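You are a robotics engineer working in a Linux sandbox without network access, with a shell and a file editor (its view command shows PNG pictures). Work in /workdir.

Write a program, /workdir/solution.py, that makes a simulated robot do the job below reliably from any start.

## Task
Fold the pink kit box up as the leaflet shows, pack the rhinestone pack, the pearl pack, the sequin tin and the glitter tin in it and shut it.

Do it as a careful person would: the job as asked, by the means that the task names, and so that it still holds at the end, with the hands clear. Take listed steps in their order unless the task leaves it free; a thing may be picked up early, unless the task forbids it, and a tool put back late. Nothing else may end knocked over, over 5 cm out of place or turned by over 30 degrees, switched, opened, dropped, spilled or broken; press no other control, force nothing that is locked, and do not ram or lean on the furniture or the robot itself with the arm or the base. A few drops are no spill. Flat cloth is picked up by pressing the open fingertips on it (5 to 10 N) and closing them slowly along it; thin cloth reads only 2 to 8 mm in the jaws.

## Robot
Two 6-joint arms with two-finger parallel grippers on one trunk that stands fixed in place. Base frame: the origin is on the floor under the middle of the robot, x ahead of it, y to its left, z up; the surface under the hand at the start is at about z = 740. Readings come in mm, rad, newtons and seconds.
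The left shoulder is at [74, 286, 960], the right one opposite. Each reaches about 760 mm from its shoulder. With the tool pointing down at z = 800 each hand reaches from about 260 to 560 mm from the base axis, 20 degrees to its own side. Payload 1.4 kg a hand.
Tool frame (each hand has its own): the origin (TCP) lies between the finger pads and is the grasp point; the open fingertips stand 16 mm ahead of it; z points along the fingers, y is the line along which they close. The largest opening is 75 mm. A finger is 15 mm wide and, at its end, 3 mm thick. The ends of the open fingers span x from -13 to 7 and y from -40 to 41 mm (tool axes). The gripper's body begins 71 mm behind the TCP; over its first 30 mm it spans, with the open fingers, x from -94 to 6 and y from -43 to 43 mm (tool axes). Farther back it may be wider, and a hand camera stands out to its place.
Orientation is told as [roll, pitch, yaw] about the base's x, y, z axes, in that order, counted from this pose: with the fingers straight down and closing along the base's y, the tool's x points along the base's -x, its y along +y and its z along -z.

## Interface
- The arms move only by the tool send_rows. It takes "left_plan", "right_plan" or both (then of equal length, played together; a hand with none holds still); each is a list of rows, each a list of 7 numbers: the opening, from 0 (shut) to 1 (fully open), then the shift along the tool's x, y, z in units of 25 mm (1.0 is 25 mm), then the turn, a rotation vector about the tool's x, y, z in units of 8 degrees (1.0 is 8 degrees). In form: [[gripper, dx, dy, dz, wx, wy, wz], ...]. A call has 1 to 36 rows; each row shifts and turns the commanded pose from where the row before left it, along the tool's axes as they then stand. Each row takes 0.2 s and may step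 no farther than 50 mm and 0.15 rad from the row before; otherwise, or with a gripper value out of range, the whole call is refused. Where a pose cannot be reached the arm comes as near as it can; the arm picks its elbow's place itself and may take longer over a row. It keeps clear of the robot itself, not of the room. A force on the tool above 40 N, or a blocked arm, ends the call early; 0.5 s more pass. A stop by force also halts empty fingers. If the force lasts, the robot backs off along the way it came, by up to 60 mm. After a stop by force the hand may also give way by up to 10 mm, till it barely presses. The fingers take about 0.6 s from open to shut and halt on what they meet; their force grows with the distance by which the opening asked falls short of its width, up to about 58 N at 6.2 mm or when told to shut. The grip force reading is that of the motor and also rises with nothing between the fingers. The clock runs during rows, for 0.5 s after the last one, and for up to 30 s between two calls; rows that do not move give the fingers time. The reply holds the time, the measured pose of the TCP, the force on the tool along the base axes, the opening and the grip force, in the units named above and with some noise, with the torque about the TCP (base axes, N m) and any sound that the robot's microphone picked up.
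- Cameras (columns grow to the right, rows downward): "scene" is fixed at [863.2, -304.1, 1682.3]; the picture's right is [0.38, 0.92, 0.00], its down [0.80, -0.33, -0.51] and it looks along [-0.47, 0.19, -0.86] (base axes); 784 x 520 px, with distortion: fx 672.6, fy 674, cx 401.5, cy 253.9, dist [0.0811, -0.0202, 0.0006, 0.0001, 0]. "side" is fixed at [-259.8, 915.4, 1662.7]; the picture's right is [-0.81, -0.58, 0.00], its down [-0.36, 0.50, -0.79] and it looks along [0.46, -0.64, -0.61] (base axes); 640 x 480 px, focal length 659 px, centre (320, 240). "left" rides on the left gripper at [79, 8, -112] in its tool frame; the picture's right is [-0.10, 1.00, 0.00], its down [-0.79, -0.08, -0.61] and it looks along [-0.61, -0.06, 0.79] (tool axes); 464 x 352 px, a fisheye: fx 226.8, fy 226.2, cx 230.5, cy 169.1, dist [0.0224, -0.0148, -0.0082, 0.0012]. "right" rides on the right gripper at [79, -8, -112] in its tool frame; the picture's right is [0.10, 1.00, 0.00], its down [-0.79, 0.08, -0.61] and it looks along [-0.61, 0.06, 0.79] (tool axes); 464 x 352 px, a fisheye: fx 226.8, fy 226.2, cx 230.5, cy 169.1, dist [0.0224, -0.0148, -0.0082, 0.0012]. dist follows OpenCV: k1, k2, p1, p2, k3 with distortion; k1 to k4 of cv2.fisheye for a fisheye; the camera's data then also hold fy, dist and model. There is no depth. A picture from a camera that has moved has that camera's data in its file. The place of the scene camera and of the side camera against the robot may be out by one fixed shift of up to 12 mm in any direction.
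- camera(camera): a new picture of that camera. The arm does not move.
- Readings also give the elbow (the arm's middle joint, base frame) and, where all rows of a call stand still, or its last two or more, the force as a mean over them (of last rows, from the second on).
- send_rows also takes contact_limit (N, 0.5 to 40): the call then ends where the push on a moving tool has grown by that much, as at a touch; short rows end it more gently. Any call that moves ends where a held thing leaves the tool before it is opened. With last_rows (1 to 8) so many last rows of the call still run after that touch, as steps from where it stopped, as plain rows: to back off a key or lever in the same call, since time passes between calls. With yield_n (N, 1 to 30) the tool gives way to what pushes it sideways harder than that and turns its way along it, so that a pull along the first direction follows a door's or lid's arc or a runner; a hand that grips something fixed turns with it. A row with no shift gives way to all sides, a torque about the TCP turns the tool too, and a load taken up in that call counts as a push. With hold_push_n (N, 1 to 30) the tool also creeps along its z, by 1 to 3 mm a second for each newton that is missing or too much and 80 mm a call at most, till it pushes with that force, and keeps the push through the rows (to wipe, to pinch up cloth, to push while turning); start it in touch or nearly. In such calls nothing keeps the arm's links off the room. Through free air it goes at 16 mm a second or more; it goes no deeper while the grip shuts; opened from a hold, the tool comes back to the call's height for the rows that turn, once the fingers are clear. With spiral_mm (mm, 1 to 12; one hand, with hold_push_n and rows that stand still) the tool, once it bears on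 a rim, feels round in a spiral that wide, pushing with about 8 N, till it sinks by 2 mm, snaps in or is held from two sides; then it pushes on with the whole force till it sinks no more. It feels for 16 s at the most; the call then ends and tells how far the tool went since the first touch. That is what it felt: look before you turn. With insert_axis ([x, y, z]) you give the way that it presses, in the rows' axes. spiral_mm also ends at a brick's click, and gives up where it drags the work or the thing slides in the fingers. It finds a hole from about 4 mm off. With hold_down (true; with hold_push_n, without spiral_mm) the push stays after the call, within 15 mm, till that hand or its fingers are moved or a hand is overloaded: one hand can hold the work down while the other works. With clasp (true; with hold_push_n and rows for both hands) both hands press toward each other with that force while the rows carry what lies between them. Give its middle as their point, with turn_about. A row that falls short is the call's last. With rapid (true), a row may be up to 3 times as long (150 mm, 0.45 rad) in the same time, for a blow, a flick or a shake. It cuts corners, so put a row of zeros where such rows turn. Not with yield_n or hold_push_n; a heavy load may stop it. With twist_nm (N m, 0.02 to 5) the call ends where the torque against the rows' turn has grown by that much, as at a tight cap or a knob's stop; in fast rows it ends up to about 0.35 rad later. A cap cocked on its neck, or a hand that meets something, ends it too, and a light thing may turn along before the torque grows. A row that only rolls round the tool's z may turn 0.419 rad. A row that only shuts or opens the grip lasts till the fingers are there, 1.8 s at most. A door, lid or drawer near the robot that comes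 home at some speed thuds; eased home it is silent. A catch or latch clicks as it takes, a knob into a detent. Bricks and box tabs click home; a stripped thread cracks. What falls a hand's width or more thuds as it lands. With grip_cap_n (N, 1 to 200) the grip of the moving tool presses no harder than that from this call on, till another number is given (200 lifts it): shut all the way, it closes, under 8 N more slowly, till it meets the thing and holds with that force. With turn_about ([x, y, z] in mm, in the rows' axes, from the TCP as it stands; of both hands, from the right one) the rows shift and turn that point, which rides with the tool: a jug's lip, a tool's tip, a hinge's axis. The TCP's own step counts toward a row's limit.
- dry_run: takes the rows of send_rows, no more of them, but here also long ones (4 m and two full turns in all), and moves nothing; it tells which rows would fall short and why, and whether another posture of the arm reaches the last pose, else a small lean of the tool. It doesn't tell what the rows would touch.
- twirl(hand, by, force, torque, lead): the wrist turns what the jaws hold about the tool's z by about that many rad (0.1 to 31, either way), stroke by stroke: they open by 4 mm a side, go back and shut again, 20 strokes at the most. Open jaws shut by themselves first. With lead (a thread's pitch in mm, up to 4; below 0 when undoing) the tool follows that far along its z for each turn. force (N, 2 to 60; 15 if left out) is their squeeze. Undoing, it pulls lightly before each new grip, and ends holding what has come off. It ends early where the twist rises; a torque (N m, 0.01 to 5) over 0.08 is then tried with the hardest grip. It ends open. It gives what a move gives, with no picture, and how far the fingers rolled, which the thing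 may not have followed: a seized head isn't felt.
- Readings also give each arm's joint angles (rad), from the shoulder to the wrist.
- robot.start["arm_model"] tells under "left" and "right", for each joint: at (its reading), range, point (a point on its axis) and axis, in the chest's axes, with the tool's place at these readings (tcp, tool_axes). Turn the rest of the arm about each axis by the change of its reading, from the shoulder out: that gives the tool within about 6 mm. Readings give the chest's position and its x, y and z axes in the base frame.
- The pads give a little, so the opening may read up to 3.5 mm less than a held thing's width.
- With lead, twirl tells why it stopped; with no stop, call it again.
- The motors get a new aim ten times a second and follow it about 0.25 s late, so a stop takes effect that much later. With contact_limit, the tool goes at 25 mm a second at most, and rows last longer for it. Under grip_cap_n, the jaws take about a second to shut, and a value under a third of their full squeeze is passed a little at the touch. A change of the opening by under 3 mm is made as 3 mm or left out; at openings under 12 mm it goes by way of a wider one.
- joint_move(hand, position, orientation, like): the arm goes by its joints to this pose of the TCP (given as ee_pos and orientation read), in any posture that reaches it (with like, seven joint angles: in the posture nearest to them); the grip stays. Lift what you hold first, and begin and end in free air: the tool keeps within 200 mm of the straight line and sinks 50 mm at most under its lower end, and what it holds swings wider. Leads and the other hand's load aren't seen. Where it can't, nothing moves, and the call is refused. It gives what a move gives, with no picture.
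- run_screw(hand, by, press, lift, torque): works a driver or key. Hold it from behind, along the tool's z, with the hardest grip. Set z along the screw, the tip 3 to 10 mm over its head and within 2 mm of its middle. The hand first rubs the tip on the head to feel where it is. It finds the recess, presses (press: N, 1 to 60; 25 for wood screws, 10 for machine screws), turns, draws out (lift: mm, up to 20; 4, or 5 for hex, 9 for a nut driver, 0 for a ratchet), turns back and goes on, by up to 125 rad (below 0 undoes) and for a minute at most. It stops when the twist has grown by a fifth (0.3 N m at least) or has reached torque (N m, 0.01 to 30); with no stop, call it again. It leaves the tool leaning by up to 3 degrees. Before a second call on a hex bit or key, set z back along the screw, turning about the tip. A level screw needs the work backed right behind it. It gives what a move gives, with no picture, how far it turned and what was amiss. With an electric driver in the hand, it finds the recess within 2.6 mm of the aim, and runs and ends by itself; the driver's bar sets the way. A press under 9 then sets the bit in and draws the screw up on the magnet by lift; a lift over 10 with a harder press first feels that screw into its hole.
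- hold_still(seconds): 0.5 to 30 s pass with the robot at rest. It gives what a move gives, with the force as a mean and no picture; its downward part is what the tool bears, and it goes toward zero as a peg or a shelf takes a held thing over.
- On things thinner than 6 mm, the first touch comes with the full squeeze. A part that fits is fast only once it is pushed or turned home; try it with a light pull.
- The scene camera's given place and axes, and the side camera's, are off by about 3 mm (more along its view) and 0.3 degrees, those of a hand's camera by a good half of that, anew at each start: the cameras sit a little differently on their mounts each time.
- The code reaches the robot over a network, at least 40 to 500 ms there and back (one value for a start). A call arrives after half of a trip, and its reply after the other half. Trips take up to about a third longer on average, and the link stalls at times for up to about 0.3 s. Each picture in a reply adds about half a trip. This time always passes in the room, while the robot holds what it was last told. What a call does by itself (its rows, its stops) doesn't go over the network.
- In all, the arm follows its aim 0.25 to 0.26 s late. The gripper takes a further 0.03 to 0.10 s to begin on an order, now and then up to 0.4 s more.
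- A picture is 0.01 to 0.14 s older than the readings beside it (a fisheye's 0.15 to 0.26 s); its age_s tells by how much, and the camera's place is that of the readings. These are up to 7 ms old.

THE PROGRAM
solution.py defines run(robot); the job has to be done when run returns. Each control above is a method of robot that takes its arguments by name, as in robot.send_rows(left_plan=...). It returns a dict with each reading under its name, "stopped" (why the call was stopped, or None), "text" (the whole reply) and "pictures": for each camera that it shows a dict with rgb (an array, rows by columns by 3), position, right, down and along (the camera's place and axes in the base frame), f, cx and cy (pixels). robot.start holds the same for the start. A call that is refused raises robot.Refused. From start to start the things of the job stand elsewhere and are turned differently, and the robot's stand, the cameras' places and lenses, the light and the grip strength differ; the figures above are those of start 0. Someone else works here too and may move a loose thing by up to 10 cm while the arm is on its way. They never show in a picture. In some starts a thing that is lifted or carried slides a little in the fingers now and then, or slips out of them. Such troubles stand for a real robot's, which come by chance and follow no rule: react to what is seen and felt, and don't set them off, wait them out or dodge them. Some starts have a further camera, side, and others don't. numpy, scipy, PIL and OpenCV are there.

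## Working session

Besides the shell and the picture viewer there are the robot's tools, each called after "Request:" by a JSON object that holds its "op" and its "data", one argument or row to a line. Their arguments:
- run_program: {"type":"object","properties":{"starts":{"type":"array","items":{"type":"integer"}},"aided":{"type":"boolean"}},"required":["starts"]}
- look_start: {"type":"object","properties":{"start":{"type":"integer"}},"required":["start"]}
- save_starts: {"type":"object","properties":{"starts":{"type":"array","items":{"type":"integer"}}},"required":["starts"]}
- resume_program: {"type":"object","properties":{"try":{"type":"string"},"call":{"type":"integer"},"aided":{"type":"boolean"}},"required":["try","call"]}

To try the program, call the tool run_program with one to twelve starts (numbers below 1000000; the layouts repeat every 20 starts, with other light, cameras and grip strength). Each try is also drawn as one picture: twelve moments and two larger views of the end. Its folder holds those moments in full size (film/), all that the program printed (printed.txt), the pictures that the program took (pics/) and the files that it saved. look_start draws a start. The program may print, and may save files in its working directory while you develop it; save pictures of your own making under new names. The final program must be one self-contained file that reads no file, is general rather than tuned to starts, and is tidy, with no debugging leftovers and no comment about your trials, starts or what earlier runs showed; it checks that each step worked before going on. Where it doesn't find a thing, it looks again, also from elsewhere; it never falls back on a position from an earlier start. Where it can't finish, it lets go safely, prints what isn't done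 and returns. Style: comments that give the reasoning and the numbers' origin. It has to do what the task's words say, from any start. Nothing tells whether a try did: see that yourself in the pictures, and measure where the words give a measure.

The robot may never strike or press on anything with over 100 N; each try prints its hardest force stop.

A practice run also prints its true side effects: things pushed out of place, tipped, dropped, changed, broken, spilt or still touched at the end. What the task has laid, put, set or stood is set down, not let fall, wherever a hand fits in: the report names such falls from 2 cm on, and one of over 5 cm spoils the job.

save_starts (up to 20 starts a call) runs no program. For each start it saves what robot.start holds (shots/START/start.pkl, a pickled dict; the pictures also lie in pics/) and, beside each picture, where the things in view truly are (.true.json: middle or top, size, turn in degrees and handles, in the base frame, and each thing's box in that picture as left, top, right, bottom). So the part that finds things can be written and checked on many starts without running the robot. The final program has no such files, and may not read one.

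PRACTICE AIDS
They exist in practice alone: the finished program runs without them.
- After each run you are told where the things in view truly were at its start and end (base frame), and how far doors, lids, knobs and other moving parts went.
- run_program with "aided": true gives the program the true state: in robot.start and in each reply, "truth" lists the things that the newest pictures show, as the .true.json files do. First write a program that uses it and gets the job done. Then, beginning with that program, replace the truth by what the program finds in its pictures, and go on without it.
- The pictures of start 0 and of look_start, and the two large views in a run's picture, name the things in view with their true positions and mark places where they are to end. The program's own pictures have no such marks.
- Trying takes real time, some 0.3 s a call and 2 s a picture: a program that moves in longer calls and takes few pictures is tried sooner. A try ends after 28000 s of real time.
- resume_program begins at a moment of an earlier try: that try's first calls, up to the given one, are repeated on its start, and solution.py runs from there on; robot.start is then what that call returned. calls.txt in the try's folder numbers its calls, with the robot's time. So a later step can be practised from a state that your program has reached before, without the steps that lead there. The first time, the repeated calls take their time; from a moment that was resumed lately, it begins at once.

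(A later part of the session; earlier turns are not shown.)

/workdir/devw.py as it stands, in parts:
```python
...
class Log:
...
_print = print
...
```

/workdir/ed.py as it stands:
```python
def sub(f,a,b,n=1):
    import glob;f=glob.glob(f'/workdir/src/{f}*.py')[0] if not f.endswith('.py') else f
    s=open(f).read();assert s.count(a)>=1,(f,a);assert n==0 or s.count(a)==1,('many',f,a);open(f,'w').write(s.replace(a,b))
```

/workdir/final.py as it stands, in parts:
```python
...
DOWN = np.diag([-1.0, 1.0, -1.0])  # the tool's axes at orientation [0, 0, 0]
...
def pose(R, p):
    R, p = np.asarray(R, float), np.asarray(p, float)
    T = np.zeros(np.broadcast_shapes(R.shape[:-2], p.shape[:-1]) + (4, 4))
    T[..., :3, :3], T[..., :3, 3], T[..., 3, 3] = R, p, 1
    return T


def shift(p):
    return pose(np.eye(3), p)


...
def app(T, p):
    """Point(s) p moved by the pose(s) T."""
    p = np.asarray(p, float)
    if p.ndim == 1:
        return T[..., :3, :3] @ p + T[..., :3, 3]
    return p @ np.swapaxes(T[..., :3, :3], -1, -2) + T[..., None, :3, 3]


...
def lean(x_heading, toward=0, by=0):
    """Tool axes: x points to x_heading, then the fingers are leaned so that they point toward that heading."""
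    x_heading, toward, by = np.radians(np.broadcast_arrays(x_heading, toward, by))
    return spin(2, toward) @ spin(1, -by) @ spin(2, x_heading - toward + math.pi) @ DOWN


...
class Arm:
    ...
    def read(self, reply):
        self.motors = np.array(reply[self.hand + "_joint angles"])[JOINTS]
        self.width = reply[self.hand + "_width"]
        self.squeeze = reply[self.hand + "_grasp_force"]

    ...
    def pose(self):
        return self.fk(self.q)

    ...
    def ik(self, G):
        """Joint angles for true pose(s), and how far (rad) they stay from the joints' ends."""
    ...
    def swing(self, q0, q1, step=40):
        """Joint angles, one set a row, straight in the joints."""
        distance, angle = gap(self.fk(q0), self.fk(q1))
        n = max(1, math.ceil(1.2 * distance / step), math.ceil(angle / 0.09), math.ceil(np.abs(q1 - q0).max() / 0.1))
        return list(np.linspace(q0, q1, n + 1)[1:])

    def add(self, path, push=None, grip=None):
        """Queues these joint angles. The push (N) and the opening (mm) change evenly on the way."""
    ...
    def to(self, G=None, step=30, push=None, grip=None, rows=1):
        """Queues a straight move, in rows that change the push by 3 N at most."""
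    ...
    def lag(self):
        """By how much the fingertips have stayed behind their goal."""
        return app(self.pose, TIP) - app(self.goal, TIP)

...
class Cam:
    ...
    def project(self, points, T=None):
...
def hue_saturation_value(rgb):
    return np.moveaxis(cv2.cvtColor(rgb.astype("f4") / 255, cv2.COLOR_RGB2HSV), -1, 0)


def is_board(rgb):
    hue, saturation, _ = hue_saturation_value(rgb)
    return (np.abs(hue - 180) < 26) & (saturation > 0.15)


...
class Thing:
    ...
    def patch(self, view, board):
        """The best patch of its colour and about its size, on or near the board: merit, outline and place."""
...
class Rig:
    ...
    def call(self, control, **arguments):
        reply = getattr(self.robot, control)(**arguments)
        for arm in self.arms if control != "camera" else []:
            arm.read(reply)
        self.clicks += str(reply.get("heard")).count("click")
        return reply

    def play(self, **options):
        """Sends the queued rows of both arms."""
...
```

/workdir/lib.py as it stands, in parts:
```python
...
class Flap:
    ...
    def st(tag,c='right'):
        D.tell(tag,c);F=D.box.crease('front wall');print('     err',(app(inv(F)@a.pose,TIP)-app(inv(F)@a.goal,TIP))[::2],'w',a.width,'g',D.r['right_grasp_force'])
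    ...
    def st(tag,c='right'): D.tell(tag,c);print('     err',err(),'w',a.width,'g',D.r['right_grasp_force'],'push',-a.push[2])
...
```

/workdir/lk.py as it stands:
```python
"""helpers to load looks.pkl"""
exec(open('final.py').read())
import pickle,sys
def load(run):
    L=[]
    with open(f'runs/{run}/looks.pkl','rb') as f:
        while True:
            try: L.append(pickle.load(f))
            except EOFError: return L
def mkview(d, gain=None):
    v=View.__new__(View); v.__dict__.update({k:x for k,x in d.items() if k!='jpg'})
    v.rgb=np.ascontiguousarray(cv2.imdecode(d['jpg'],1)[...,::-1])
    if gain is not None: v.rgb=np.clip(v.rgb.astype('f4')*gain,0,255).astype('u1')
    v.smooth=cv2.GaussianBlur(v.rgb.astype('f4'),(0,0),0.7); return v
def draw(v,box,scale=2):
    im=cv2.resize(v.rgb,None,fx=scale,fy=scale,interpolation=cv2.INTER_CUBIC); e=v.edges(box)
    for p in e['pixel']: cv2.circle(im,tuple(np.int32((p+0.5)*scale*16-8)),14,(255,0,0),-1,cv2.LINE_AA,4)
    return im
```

```bash
cd /workdir && cat > q18.py <<'E'
exec(open('lk.py').read())
L=load('082_start99'); ims=[]
for d in L:
    if d['kind']=='find' and d['name'].startswith('seq') and (913<=d['call']<=936 or d['call'] in(1055,1058)):
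        t=d['truth']['sequin tin']; c=app(d['off'],t['centre'])
        for vd in d['views']:
            if d['call']>914 and not vd['fisheye'] : continue
            v=mkview(vd); p=v.project(np.array([c+9*Z]))[0]; x,y=np.int32(p)
            hue,s,val=hue_saturation_value(v.smooth); teal=hue[is_board(v.smooth)]
            if 10<x<v.rgb.shape[1]-10 and 10<y<v.rgb.shape[0]-10:
                w=(slice(y-8,y+9),slice(x-8,x+9))
                print(d['call'],vd['name'],(x,y),'teal',len(teal),np.median(teal).round(),'hue',np.percentile(hue[w],[10,50,90]).round(),'sat',np.percentile(s[w],[10,50,90]).round(2),'val',np.percentile(val[w],[10,50,90]).round(2))
                im=cv2.copyMakeBorder(v.rgb,60,60,60,60,0)[y:y+120,x:x+120]; ims.append(cv2.resize(im,None,fx=2,fy=2,interpolation=cv2.INTER_CUBIC))
            else: print(d['call'],vd['name'],'outside')
cv2.imwrite('v1.png',np.hstack(ims)[...,::-1])
E
python3 q18.py
```

```text
914 scene (np.int32(432), np.int32(225)) teal 32975 185.0 hue [185. 352. 355.] sat [0.16 0.34 0.4 ] val [0.5  0.74 0.83]
914 side (np.int32(322), np.int32(199)) teal 45053 183.0 hue [182. 355. 356.] sat [0.18 0.34 0.36] val [0.5  0.82 0.89]
919 right (np.int32(204), np.int32(100)) teal 34050 185.0 hue [173. 181. 196.] sat [0.02 0.13 0.34] val [0.97 0.99 1.  ]
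925 right (np.int32(203), np.int32(181)) teal 33887 186.0 hue [176. 183. 201.] sat [0.02 0.15 0.34] val [0.97 0.99 1.  ]
930 right (np.int32(152), np.int32(161)) teal 31118 182.0 hue [ 13.  39. 314.] sat [0.01 0.03 0.24] val [0.62 0.64 0.88]
936 left outside
1055 right (np.int32(152), np.int32(157)) teal 31613 184.0 hue [ 20. 216. 335.] sat [0.02 0.04 0.42] val [0.6  0.64 0.97]
1058 right (np.int32(232), np.int32(103)) teal 38157 186.0 hue [180. 197. 210.] sat [0.03 0.28 0.54] val [0.96 0.99 1.  ]
```

View /workdir/v1.png

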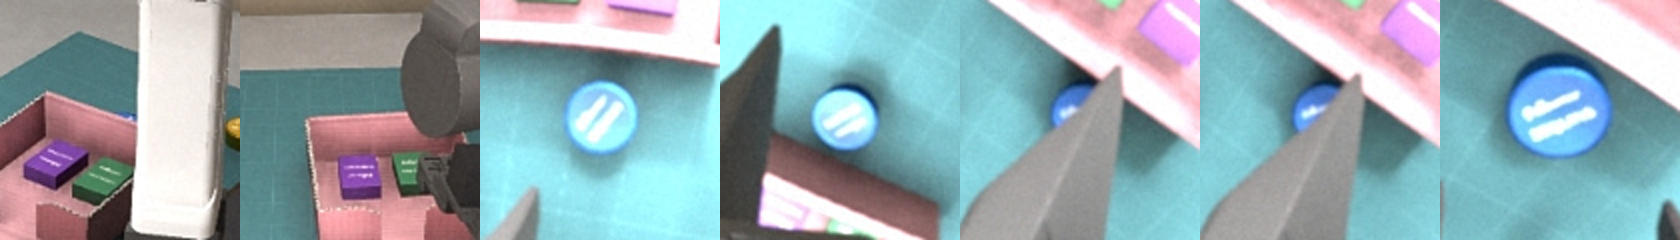

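```bash
cd /workdir && cat > q19.py <<'E'
exec(open('lk.py').read())
L=load('082_start99'); ims=[]
for d in L:
    if d['kind']=='find' and d['name'].startswith('seq') and d['call'] in(919,925,1058):
        t=d['truth']['sequin tin']; c=app(d['off'],t['centre'])
        v=mkview(d['views'][0]); p=v.project(np.array([c+9*Z]))[0]; x,y=np.int32(p)
        hue,s,val=hue_saturation_value(v.smooth); b=is_board(v.smooth); teal=hue[b]
        print('teal pct',np.percentile(teal,[1,5,25,50,75,95,99]).round(), 'val',np.percentile(val[b],[5,50,95]).round(2))
        np.set_printoptions(linewidth=220)
        for a,k in ((hue,1),(s,100),(val,100)): print((a[y-12,x-28:x+29:2]*k).round().astype(int))
        m=np.dstack([np.clip((hue-180)*8,0,255)]*3).astype('u1'); ims.append(np.vstack([v.rgb,m]))
cv2.imwrite('v1.png',np.hstack(ims)[...,::-1])
E
python3 q19.py; cat src/08_start.py | head -60; cat q13.py
```

```text
teal pct [161. 179. 180. 185. 187. 188. 199.] val [0.61 0.97 1.  ]
[187 187 186 187 187 191 202 204 199 198 203 205 206 205 197 191 206 207 200 189 181 190 198 192 188 188 188 187 187]
[36 36 35 34 34 37 46 53 47 43 41 41 42 37 25 23 38 40 40 38 37 43 45 36 34 34 34 35 35]
[ 75  75  73  71  68  68  77  92  99 100  99  99  99  97  99  99  98  99  97  99 100  95  74  66  65  66  67  70  70]
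teal pct [178. 180. 181. 186. 187. 188. 197.] val [0.58 0.96 1.  ]
[186 187 187 185 187 187 188 186 192 195 191 182 180 180 180 180 180 181 184 198 206 208 201 190 188 188 188 188 189]
[37 37 37 36 37 37 37 37 42 48 42 33 27 24 25 26 26 28 35 47 67 80 54 38 37 37 37 37 37]
[ 76  78  77  77  77  76  73  70  73  81  95  99 100 100 100 100 100 100  99  93  66  40  42  49  53  59  64  69  76]
teal pct [178. 179. 183. 186. 187. 189. 201.] val [0.55 0.78 1.  ]
[196 209 214 212 208 207 209 210 209 209 211 212 212 210 204 196 189 177 198 213 215 215 216 215 215 216 213 202 190]
[42 62 69 62 57 55 55 55 53 50 51 53 50 38 21 11  7  6 15 45 55 57 57 57 63 67 61 42 32]
[ 52  60  83  97  99 100 100  99  97  97  98  98  96  95  98 100 100 100  99  97  98  99  98 100 100  92  71  55  51]
# ---------------------------------------------------------------- getting ready

def find_blank(rig):
    """Finds the blank and the board. The fixed cameras' poses are fitted to the blank, which thus sets the frame."""
    views = [rig.prepare(camera, rig.robot.start["pictures"][camera]) for camera in rig.eyes]
    rig.box = search_box(views, Box(shift([400, 100, LEVEL])), 300, 90)
    rig.board = search_board(views, rig.box)
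    for tried in tries(3, "the blank is not seen"):
        for arm in rig.arms:  # out of the cameras' way, and elsewhere each time
            rig.travel(arm, pose(lean(180), [300 - 30 * tried, arm.side * (400 + 50 * tried) + 30, 930 + 30 * tried]))
        views = rig.fixed_views()
        rig.box, share = fit_box(search_box(views, Box(shift([400, 100, LEVEL])), 300, 90), views, [], 30, (12, 6, 3, 2))
        if share > 0.55:
            rig.eyes = {camera: view.T for camera, view in zip(rig.eyes, views)}
            rig.board = search_board(views, rig.box)
            for thing in rig.things:
                thing.find(views, rig.board, rig.box)
            return


def shoot(rig, arm):
    """Adds what a picture of the flat blank tells about this arm's errors."""
    view = rig.view(arm.hand)
    expected, view.doubt = view.given, (20, 0.06)
    for search_first in (False, True):
        view.T = expected
        view.given = rig.box.T @ inv(search_box([view], rig.box, 70, 15).T) @ expected if search_first else expected
        _, share = fit_box(rig.box, [view], [], 0.01, (30, 20, 12, 6, 3, 2, 2))
        if share > 0.7 and len(view.edges(rig.box)["at"]) > 80:
            arm.shots.append((arm.motors, arm.way, view.T @ inv(arm.mount), pose_weight(view, rig.box, arm.mount)))
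            return arm.calibrate()


def calibrate(rig, arm):
    """Shows the hand's camera the blank from postures like those of the work; high up while the errors are unknown."""
    other, draw = rig.other(arm), np.random.default_rng(0).uniform
    rig.park(other)
    for _ in tries(20, f"the {arm.hand} hand's camera does not see the blank"):
        if len(arm.shots) >= 11:
            return
        with rig.recovering():
            for _ in tries(500, "no posture to look from"):
                u, v = draw(-130, 130), draw(-170, 250 if arm.side > 0 else 100)
                p = app(rig.box.T, [u, v, 150 if len(arm.shots) < 3 else draw(55, 110)])  # high while the errors are unknown
                azimuth = heading(p - arm.foot)
                G = pose(lean(azimuth + 180 + draw(-80, 80), azimuth + draw(-70, 70), draw(0, 45)), p)
                q, spare = arm.ik(G)
                if spare > 0.2 and min(rig.room(arm, q, arm.balls(q, 75)), rig.mutual(arm, q, 75, other.q, 75)) > 40:
                    break
            rig.travel(arm, G, floor=800)
            # The fixed cameras tell whether the blank has stayed. If so, their noise is not taken over.
            before = rig.box
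            rig.look()
            distance, angle = gap(before.T, rig.box.T)
            if distance < 3 and angle < 0.015:
                rig.box = before
            shoot(rig, arm)


def find_thing(rig, thing):
"""start pictures: q13.py gain starts..."""
exec(open('final.py').read())
import pickle,sys,json,types,glob
gain=float(sys.argv[1])
for s in sys.argv[2:]:
    st=pickle.load(open(f'shots/{s}/start.pkl','rb')); truth={}
    for f in glob.glob(f'shots/{s}/pics/*.true.json'):
        d=json.load(open(f))
        for t in (d if isinstance(d,list) else d['things']): truth[t['name']]=t
    for p in st['pictures'].values(): p['rgb']=np.clip(p['rgb'].astype('f4')*gain,0,255).astype('u1')
    out=f'{s}'
    for cams in (['scene','side'],['scene']):
        rig=Rig(types.SimpleNamespace(start=st)); views=[rig.prepare(c,st['pictures'][c]) for c in cams if c in st['pictures']]
        box,share=fit_box(search_box(views,Box(shift([400,100,LEVEL])),300,90),views,[],30,(12,6,3,2))
        t=truth['pink kit box']; off=box.T[:2,3]-t['centre'][:2]; ey=(heading(box.T[:3,0])-t['yaw']+180)%360-180
        board=search_board(views,box); b=truth['teal project board']; eb=board[:2,3]-off-b['centre'][:2]
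        bad=[]
        if share<0.62 or np.linalg.norm(off)>18 or abs(ey)>1.5: bad.append(f'box {share:.2f} {off.round()} {ey:.0f}')
        if np.linalg.norm(eb)>8: bad.append(f'board {eb.round()}')
        for th in rig.things:
            ok=th.find(views,board,box); t=truth.get(th.name)
            if not ok: bad.append(th.name[:5]+' NO')
            elif t and np.linalg.norm(th.T[:2,3]-off-t['centre'][:2])>7: bad.append(f"{th.name[:5]} {(th.T[:2,3]-off-t['centre'][:2]).round()}")
        out+=' | '+', '.join(bad)
    if out.replace('|','').strip()!=str(s): print(out,flush=True)
```

View /workdir/v1.png

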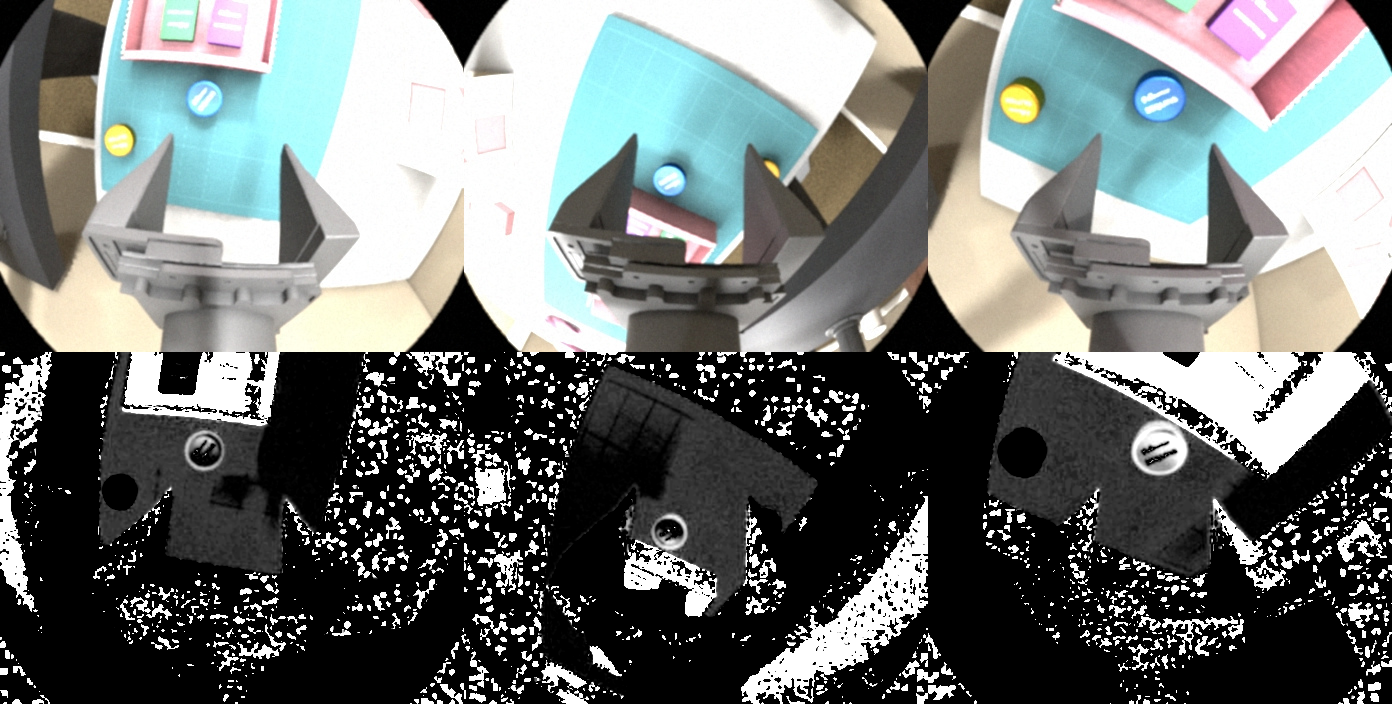

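```bash
cd /workdir && cp final.py final_082.py && python3 - <<'E'
from ed import sub
sub('06','''        # Green and blue lie next to the board's teal, which shifts with the light.
        other = np.abs(hue - (np.median(teal) if len(teal) > 3000 else 180)) > 19
        mask = (hue > self.hues[0]) & (hue < self.hues[1]) & other & (saturation > self.least_saturation) & (value > 0.08)
        mask = cv2.morphologyEx(np.uint8(mask), cv2.MORPH_OPEN, np.ones((3, 3)))
''','''        # Green and blue lie next to the board's teal, which shifts with the light. Glare pales a top and leaves just its rim.
        glary = cv2.dilate(np.uint8(value > 0.96), np.ones((7, 7)))
        other = np.abs(hue - (np.percentile(teal, 70) if len(teal) > 3000 else 180)) > 19 - 11 * glary
        vivid = (saturation > self.least_saturation * (1 - 0.25 * glary)) & (value > 0.08)
        mask = np.uint8((hue > self.hues[0]) & (hue < self.hues[1]) & other & vivid)
        cv2.drawContours(mask, cv2.findContours(mask, cv2.RETR_EXTERNAL, cv2.CHAIN_APPROX_SIMPLE)[0], -1, 1, cv2.FILLED)
        mask = cv2.morphologyEx(mask, cv2.MORPH_OPEN, np.ones((3, 3)))
''')
sub('06','(200, 245), 0.42)','(190, 245), 0.42)')
E
cat src/*.py > final.py; cat > q20.py <<'E'
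"""replay finds: q20.py gain runs"""
exec(open('lk.py').read())
old={}; exec(open('final_082.py').read(),old)
gain=float(sys.argv[1]); st=collections.defaultdict(list)
for run in sys.argv[2:]:
    for d in load(run):
        if d['kind']!='find' or d['name'] not in d['truth']: continue
        t=d['truth'][d['name']]; c=app(d['off'],t['centre'])
        if d['call']<100: continue
        for vd in d['views']:
            v=mkview(vd,gain if gain!=1 else None); r=[]
            for K in (old['kit'],kit):
                th=next(x for x in K() if x.name==d['name']); p=th.patch(v,d['board'])
                r.append(None if p is None else np.linalg.norm(p[2][:2]-c[:2]))
            k=tuple('no' if x is None else 'ok' if x<22 else 'BAD' for x in r); st[d['name'][:5],vd['fisheye'],k].append((run[-7:],d['call'],vd['name']))
for k in sorted(st): print(k,len(st[k]),st[k][:4] if k[2][0]!=k[2][1] or 'BAD' in k[2] else '')
E
R=$(ls runs | grep -E '^(071|079|082)_'); python3 q20.py 1 $R > o1.txt & python3 q20.py 1.6 $R > o2.txt; wait; cat o1.txt; echo; cat o2.txt
```

```text
('glitt', False, ('no', 'no')) 79 
('glitt', False, ('ok', 'ok')) 185 
('glitt', True, ('ok', 'ok')) 48 
('pearl', False, ('BAD', 'BAD')) 1 [('start84', 993, 'side')]
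('pearl', False, ('no', 'no')) 38 
('pearl', False, ('ok', 'ok')) 239 
('pearl', True, ('ok', 'ok')) 56 
('rhine', False, ('BAD', 'BAD')) 1 [('start81', 859, 'scene')]
('rhine', False, ('no', 'no')) 36 
('rhine', False, ('ok', 'ok')) 225 
('rhine', True, ('ok', 'ok')) 50 
('sequi', False, ('no', 'no')) 140 
('sequi', False, ('no', 'ok')) 1 [('start91', 950, 'side')]
('sequi', False, ('ok', 'ok')) 179 
('sequi', True, ('no', 'no')) 8 
('sequi', True, ('no', 'ok')) 14 [('start99', 919, 'right'), ('start99', 925, 'right'), ('start99', 944, 'right'), ('start99', 950, 'right')]
('sequi', True, ('ok', 'ok')) 47 

('glitt', False, ('no', 'no')) 76 
('glitt', False, ('no', 'ok')) 12 [('start81', 637, 'side'), ('start81', 892, 'side'), ('start81', 897, 'side'), ('start98', 714, 'scene')]
('glitt', False, ('ok', 'ok')) 176 
('glitt', True, ('no', 'ok')) 1 [('start88', 895, 'right')]
('glitt', True, ('ok', 'ok')) 47 
('pearl', False, ('BAD', 'BAD')) 1 [('start84', 993, 'side')]
('pearl', False, ('no', 'no')) 38 
('pearl', False, ('ok', 'ok')) 239 
('pearl', True, ('no', 'no')) 2 
('pearl', True, ('ok', 'ok')) 54 
('rhine', False, ('BAD', 'BAD')) 1 [('start81', 859, 'scene')]
('rhine', False, ('no', 'no')) 34 
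('rhine', False, ('no', 'ok')) 2 [('start60', 782, 'side'), ('start62', 410, 'side')]
('rhine', False, ('ok', 'ok')) 225 
('rhine', True, ('no', 'no')) 2 
('rhine', True, ('no', 'ok')) 1 [('start99', 884, 'right')]
('rhine', True, ('ok', 'ok')) 47 
('sequi', False, ('no', 'no')) 138 
('sequi', False, ('no', 'ok')) 6 [('start60', 232, 'side'), ('start60', 358, 'side'), ('start60', 800, 'side'), ('start91', 950, 'side')]
('sequi', False, ('ok', 'ok')) 176 
('sequi', True, ('no', 'no')) 25 
('sequi', True, ('ok', 'ok')) 44 
```

```bash
cd /workdir && cat > d3.py <<'E'

def EXTRA(rig):
    arm, L = rig.right, rig.left
    A = pose(lean(170, -10, 10), [300, -370, 930])
    def go(G, a=arm, **k): a.add(a.swing(a.q_goal, a.ik(G)[0]), **k); rig.play()
    def anchor(arm):
        t = Log.clock
        r = rig.call("joint_move", hand=arm.hand, position=arm.command[:3, 3].tolist(), orientation=Rotation.from_matrix(arm.command[:3, :3] @ DOWN).as_euler("xyz").tolist(), like=np.insert(arm.motors, 2, 0).tolist())
        _print('anchor', round(Log.clock - t, 1), r['text'][:120].replace('\n', ' '))
    def rep(tag):
        r = rig.call('hold_still', seconds=0.5); _print(tag, 'L', L.lag().round(1), r['left_force'], L.width, L.squeeze, 'R', arm.lag().round(1), arm.width, arm.squeeze)
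    go(A); G = pose(lean(190), [420, 200, 800]); go(G, L, grip=0)
    L.to(shift(-55 * Z) @ G, 6).to(push=-12 * Z); rig.play(); rep('pressed')
    anchor(arm); rep('after anchor of right')
    L.to(rows=2); rig.play(); rep('left still rows')
    L.to(push=0 * Z).to(G, 10); rig.play(); rep('lifted')
    anchor(L); rep('after anchor of left'); L.to(shift(20 * Z) @ G, 5); rig.play(); rep('up')
    arm.to(grip=30, rows=3); rig.play(); rep('half'); anchor(arm); rep('half anchored')
E
./mk.sh d3.py; sed -n 1,140p src/10_flaps.py
```

```text
# ---------------------------------------------------------------- the sides, the lid's wings and its flap

# A crease springs back to about 0.6 of the angle at which it was held for some seconds.
# Each flap: its length, where along the crease it can be pinched, the angle it is to keep, the first and the last
# angle that it is bent to.
# A side that leans out lifts its front ear into the inner wall's way, and the wings must pass inside the sides.
Flap = collections.namedtuple("Flap", "length places rest peaks")
FLAPS = {"left side": Flap(53, [0, -28, 28, -55, 55], 83, (156, 162)),  # any farther, the walls would bend its ears back
         "right side": Flap(53, [0, -28, 28, -55, 55], 83, (156, 162)),
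         "left lid wing": Flap(45.5, [-10, 5, -25], 87, (152, 172)),
         "right lid wing": Flap(45.5, [10, -5, 25], 87, (152, 172)),
         "lid flap": Flap(46.3, [0, -15, 15], 63, (114, 122))}
PIN = 22  # N on the inner fingertip: less lets the blank creep, and the robot stops at 40
STEEP = 34  # from this angle on, a flap's edge slides up a pad that closes on it (friction 0.6)
LEAD = 103  # mm that the command may run ahead of the hand before the robot takes the arm for blocked


def profile(length, angle):
    """A flap seen along its crease: points up its outer face, and last the inner corner of its edge."""
    along, across = polar(1, angle), polar(1.5, angle + 90)
    return np.vstack([np.outer(np.linspace(0, length, 50), along) - across, length * along + across])


def pin_depth(length, angle):
    """How far inside the crease the inner fingertip stands: close for lifting, far in to leave room for bending over."""
    return min(14 if angle < 20 else 20 if angle < STEEP else 58, 68 - profile(length, angle)[:, 0].max())


def plan_pinch(rig, box, name, gently=False):
    flap, F, angle = FLAPS[name], box.crease(name), box.angles[name]
    depth = pin_depth(flap.length, angle)
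    tops = [17] if gently or angle < 3.5 else [36, 30, 24] if angle < STEEP else [32, 26, 20]  # how far the hand tilts
    y, flip, roll, top = grid(flap.places, [1, -1], [0, -12, 12, -24, 24], tops)
    steps = [(-2, 75, -depth, 1.5), (top, 55 if angle < 20 else 15, -depth, 4), (top, 75, -depth, 4), (0, 75, -min(depth, 25), 80)]
    G = np.stack([jaws_at(F, y, flip, roll, tilt, width, x, z) for tilt, width, x, z in steps], 1)
    # The board has to back the inner fingertip, and the outer one too while that gropes for a low edge.
    backed = inside(rig.board, app(F, np.column_stack([0 * y + (flap.length if angle < 8 else -depth), y, 0 * y])))
    k, ways = np.flatnonzero(backed > 14), []
    for arm in rig.arms if len(k) else []:
        arm.touch = TIP
        q = arm.ik(G[k])[0][:, :3]
        pressing = q + arm.give(q, -18 * Z)
        spare = np.minimum(pressing - arm.limits[:, 0], arm.limits[:, 1] - pressing).min((1, 2))
        turn = np.abs(q[:, 0, 5] - arm.q_goal[5]) if gap(arm.goal, F)[0] < 200 else 0
        slips = np.array([rig.slips[name, arm.hand, *choice] for choice in zip(flip[k], roll[k])])
        # A low edge slips off a fingertip that leans far along it, since only a corner of the pad gets down to it.
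        cost = 0.2 * abs(roll[k]) + 25 * (angle < 7.5) * (abs(roll[k]) > 12) + 2 * slips
        cost += 0.02 * abs(y[k] - flap.places[0]) + 0.7 * (max(tops) - top[k]) + 300 * short(spare, 0.06) + turn
        cost += 1.5 * short(LEAD, arm.lead(q[:, 1], -(PIN if angle < 25 else 18) * Z))
        cost += 0.2 * short(70, arm.lead(q[:, 0], -PIN * Z))
        ways += rig.ways(arm, G[k], cost, 75, [box], [y[k], flip[k], roll[k], top[k]], but=[name, PANELS[name][0]], push=PIN)[:1]
    return best(ways, f"pinch the {name}")


def plan_flap(rig, box, name):
    """The hardest of the pinches that this flap still needs."""
    angles = [box.angles[name]] + [angle for angle in (10, 30, 70) if angle > box.angles[name] + 5]
    return max((plan_pinch(rig, box.folded({name: angle}), name) for angle in angles), key=lambda way: way.score)


class Pinch:
    """One hand folds a flap: its inner fingertip pins the card down, and the hand tilts and closes about that tip.

    The card is too light to stay down while a crease bends, so the same hand has to hold it."""

    def __init__(self, rig, name, slips=0):
        # A low edge sits on the very end of the pad. If it has slipped off, it is lifted less far and from lower down.
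        self.gently = rig.box.angles[name] < 3.5 or rig.box.angles[name] < 12 and slips % 3 > 0
        way = plan_pinch(rig, rig.box, name, self.gently)
        self.rig, self.name, self.arm = rig, name, way.arm
        self.last_tilt = way.choice[3] - 5 * (self.gently and slips % 3 == 2)
        self.y, self.flip, self.roll, self.top = way.choice
        self.F, self.length, self.angle = rig.box.crease(name), FLAPS[name].length, rig.box.angles[name]
        self.depth = pin_depth(self.length, self.angle)
        edge = profile(self.length, self.angle)
        self.tilt = -2.3 - 0.6 * min(slips, 3) if edge[-2, 1] < 6 else 0  # the outer tip goes down to the board
        self.width = min(72, self.depth + edge[:, 0].max())
        self.inner_tip = app(inv(self.at(0, 75, 0)), app(self.F, [0, self.y, 0]))

    def at(self, tilt, width, depth, up=0):
        return jaws_at(self.F, self.y, self.flip, self.roll, tilt, width, -depth, self.heel(tilt) + up)

    @staticmethod
    def heel(tilt):
        """The pad's tip rises as the finger, 3 mm thick, rolls on to its back."""
        return 1.5 + 3 * max(0, math.sin(math.radians(tilt)))

    def in_jaws(self, angle, tilt):
        """The flap's profile as (across the jaws, up the pads) from the inner fingertip."""
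        return (profile(self.length, angle) - [-self.depth, self.heel(tilt)]) @ spin(2, math.radians(tilt))[:2, :2]

    def press(self, G, step, share, **more):
        """Queues a move with the card pinned. The share is that of the inner finger in bearing the push."""
        arm = self.arm
        arm.touch = self.inner_tip * [1, share * self.width / 75, 1]
        return arm.to(G, step, -Z * PIN * min(1, LEAD / arm.lead(arm.ik(G)[0], -PIN * Z)), **more)

    def hover(self, G):
        distance, angle = gap(self.arm.goal, G)
        if distance < 170 and angle < 0.6 and self.arm.goal[2, 3] > LEVEL + 75:
            with contextlib.suppress(Failed):
                self.arm.to(G, 20, grip=75)
        if not self.arm.queue:
            self.rig.park(self.rig.other(self.arm))
            self.rig.travel(self.arm, G, 75)
        self.rig.play()

    def inspect(self):
        """From straight above, a low flap's angle hardly shows, so a second picture is taken from its inner side."""
        views = []
        for depths in ((130, 90), (min(self.depth, 25),)):
            depth = next((depth for depth in depths if self.rig.ways(
                self.arm, self.at(0, 75, depth, 75)[None, None], np.zeros(1), 75, [self.rig.box], [])), None)
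            if depth is not None:
                self.hover(self.at(0, 75, depth, 75))
                views.append(self.rig.view(self.arm.hand))
        self.rig.look(views, any_angle(self.name))

    def lift(self):
        """The outer pad grips the flap's edge by friction and carries it up as the hand tilts."""
        arm, start = self.arm, self.angle
        edge = self.in_jaws(self.angle, self.tilt)[-2]
        for _ in range(6):  # the jaws follow no step under 3 mm
            self.width -= 3.05
            self.press(self.at(self.tilt, self.width + 1, self.depth - 1), 3, 0.7, grip=self.width, rows=2).to()
            self.rig.play()
            if arm.squeeze >= 9.5:
                break
        bite, weak = edge[0] - self.width, 0
        for self.tilt in np.linspace(self.tilt, self.last_tilt, math.ceil((self.last_tilt - self.tilt) / 5) + 1)[1:]:
            while self.in_jaws(self.angle, self.tilt)[-2, 1] < max(0, edge[1]) and self.angle < 110:
                self.angle += 0.5
            # The squeeze fades as the flap rises, but closing would knock a low edge off the pad.
            needed = self.in_jaws(self.angle, self.tilt)[-2, 0] - bite
            if not self.gently and (needed < self.width - 2.5 and arm.squeeze < 12 or arm.squeeze < 6.5):
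                self.width = max(8, min(needed, self.width - 3.05))
            G = self.at(self.tilt, self.width + 1, self.depth - 1)
            self.press(G, 30, 1, grip=self.width, rows=2).to(rows=3 if self.tilt > 12 else 1)
            self.rig.play()
            weak = weak + 1 if arm.squeeze < 2 else 0
```

Request:
{"op": "run_program", "data": {
  "starts": [99],
  "aided": true
}}

```text
start 99: the program ran to its end; ended at 27 s after 18 calls; force stops 0; side effects: none; picture: runs/085_start99/film.png
truly, at the start (base frame, mm): pink kit box middle [422.0, 193.0, 750.0], turned 0.0 degrees; rhinestone pack middle [378.0, -250.0, 757.0], turned -17.0 degrees; pink kit box inside top [422.0, 194.0, 752.0], turned 0.0 degrees; pearl pack middle [481.0, -218.0, 758.0], turned 142.0 degrees; sequin tin middle [400.0, -75.0, 758.0], turned 63.0 degrees; glitter tin middle [290.0, -150.0, 758.0], turned -160.0 degrees; pink kit box left front ear middle [314.0, 80.0, 750.0], turned to -0.0 degrees (shut 90.0, open 0.0); pink kit box left side middle [314.0, 193.0, 750.0], turned to -0.0 degrees (shut 90.0, open 0.0); pink kit box front wall middle [422.0, 79.0, 750.0], turned to -0.0 degrees (shut 90.0, open 0.0); pink kit box wall top middle [422.0, 49.0, 750.0], turned to 0.0 degrees (shut 90.0, open 0.0); pink kit box inner wall middle [422.0, 20.0, 750.0], turned to 0.0 degrees (shut 90.0, open 0.0); teal project board middle [422.0, 194.0, 744.0], turned -90.0 degrees; pink kit box left back ear middle [314.0, 305.0, 750.0], turned to 0.0 degrees (shut 90.0, open 0.0); pink kit box right front ear middle [530.0, 80.0, 750.0], turned to -0.0 degrees (shut 90.0, open 0.0); pink kit box back wall middle [422.0, 306.0, 750.0], turned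 to -0.0 degrees (shut 90.0, open 0.0); pink kit box right side middle [530.0, 192.0, 750.0], turned to -0.0 degrees (shut 90.0, open 0.0)
truly, at the end (base frame, mm): pink kit box middle [422.0, 193.0, 750.0], turned 0.0 degrees; rhinestone pack middle [378.0, -250.0, 757.0], turned -17.0 degrees; pink kit box inside top [422.0, 194.0, 752.0], turned 0.0 degrees; pearl pack middle [481.0, -218.0, 758.0], turned 142.0 degrees; sequin tin middle [400.0, -75.0, 758.0], turned 63.0 degrees; glitter tin middle [290.0, -150.0, 758.0], turned -160.0 degrees; teal project board middle [422.0, 194.0, 744.0], turned -90.0 degrees; pink kit box back wall middle [422.0, 306.0, 751.0], turned to 0.0 degrees (shut 90.0, open 0.0); pink kit box left side middle [314.0, 193.0, 751.0], turned to 0.0 degrees (shut 90.0, open 0.0); pink kit box right side middle [530.0, 192.0, 751.0], turned to 0.0 degrees (shut 90.0, open 0.0); pink kit box front wall middle [422.0, 79.0, 750.0], turned to -0.0 degrees (shut 90.0, open 0.0); pink kit box left back ear middle [314.0, 305.0, 751.0], turned to 0.0 degrees (shut 90.0, open 0.0); pink kit box right back ear middle [530.0, 305.0, 751.0], turned to 0.0 degrees (shut 90.0, open 0.0); pink kit box wall top middle [422.0, 49.0, 750.0], turned to -0.0 degrees (shut 90.0, open 0.0); pink kit box left front ear middle [314.0, 80.0, 751.0], turned to -0.0 degrees (shut 90.0, open 0.0); pink kit box right front ear middle [530.0, 80.0, 751.0], turned to -0.0 degrees (shut 90.0, open 0.0)
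truly, parts that move: pink kit box left front ear turns from 90 (shut) to 0 (open) degrees: -0 at the start, -0 to -0 on the way, -0 at the end; pink kit box left side turns from 90 (shut) to 0 (open) degrees: -0 at the start, -0 to -0 on the way, 0 at the end; pink kit box front wall turns from 90 (shut) to 0 (open) degrees: -0 at the start, -0 to -0 on the way, -0 at the end; pink kit box wall top turns from 90 (shut) to 0 (open) degrees: 0 at the start, 0 to 0 on the way, -0 at the end; pink kit box inner wall turns from 90 (shut) to 0 (open) degrees: 0 at the start, 0 to 0 on the way, 0 at the end; pink kit box left back ear turns from 90 (shut) to 0 (open) degrees: 0 at the start, 0 to 0 on the way, 0 at the end; pink kit box right front ear turns from 90 (shut) to 0 (open) degrees: -0 at the start, -0 to -0 on the way, -0 at the end; pink kit box back wall turns from 90 (shut) to 0 (open) degrees: -0 at the start, -0 to 0.1 on the way, 0 at the end
pressed L [-2.2  2.8 15.9] [-0.3, 0.5, 22.2] 0.0 41.0 R [-0.3 -0.2 -0.9] 75.0 0.0
anchor 0.9 clock: 9.7 left_ee_pos: [418.0, 202.7, 761.0] left_orientation: [0.0, 0.011, 0.173] left_force: [-0.7, 0.8, 22.7] left_t
after anchor of right L [-2.2  2.8 15.9] [-0.5, 0.8, 21.2] 0.0 41.3 R [-0.2 -0.2 -0.4] 75.0 0.1
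left still rows L [-2.3  2.7 16. ] [-0.2, 0.8, 22.9] 0.0 42.0 R [-0.8 -0.1 -0.9] 75.0 0.1
lifted L [ 0.3  1.4 -1.3] [-0.7, -0.9, -0.5] 0.0 41.3 R [-0.8 -0.1 -0.9] 75.0 0.0
anchor 0.8 clock: 17.9 left_ee_pos: [420.2, 200.8, 799.1] left_orientation: [-0.009, 0.004, 0.171] left_force: [0.3, 0.1, -1.9] lef
after anchor of left L [ 0.3  0.6 -0.9] [0.7, 0.2, -0.7] 0.0 41.2 R [-0.8 -0.1 -0.9] 75.0 0.1
up L [-0.6  0.8 -1.6] [0.4, -0.3, -0.5] 0.0 41.0 R [-0.8 -0.1 -0.9] 75.0 0.0
half L [-0.3  0.7 -0.9] [0.1, -0.2, -2.2] 0.0 41.3 R [-0.  -0.1  0.5] 30.0 0.0
anchor 0.9 clock: 25.4 left_ee_pos: [420.2, 200.7, 819.2] left_orientation: [-0.009, 0.004, 0.171] left_force: [0.6, -0.1, -2.1] le
half anchored L [ 0.4  0.5 -0.5] [0.0, 0.0, -0.4] 0.0 41.1 R [-0.  -0.1  0.5] 30.0 0.0
```

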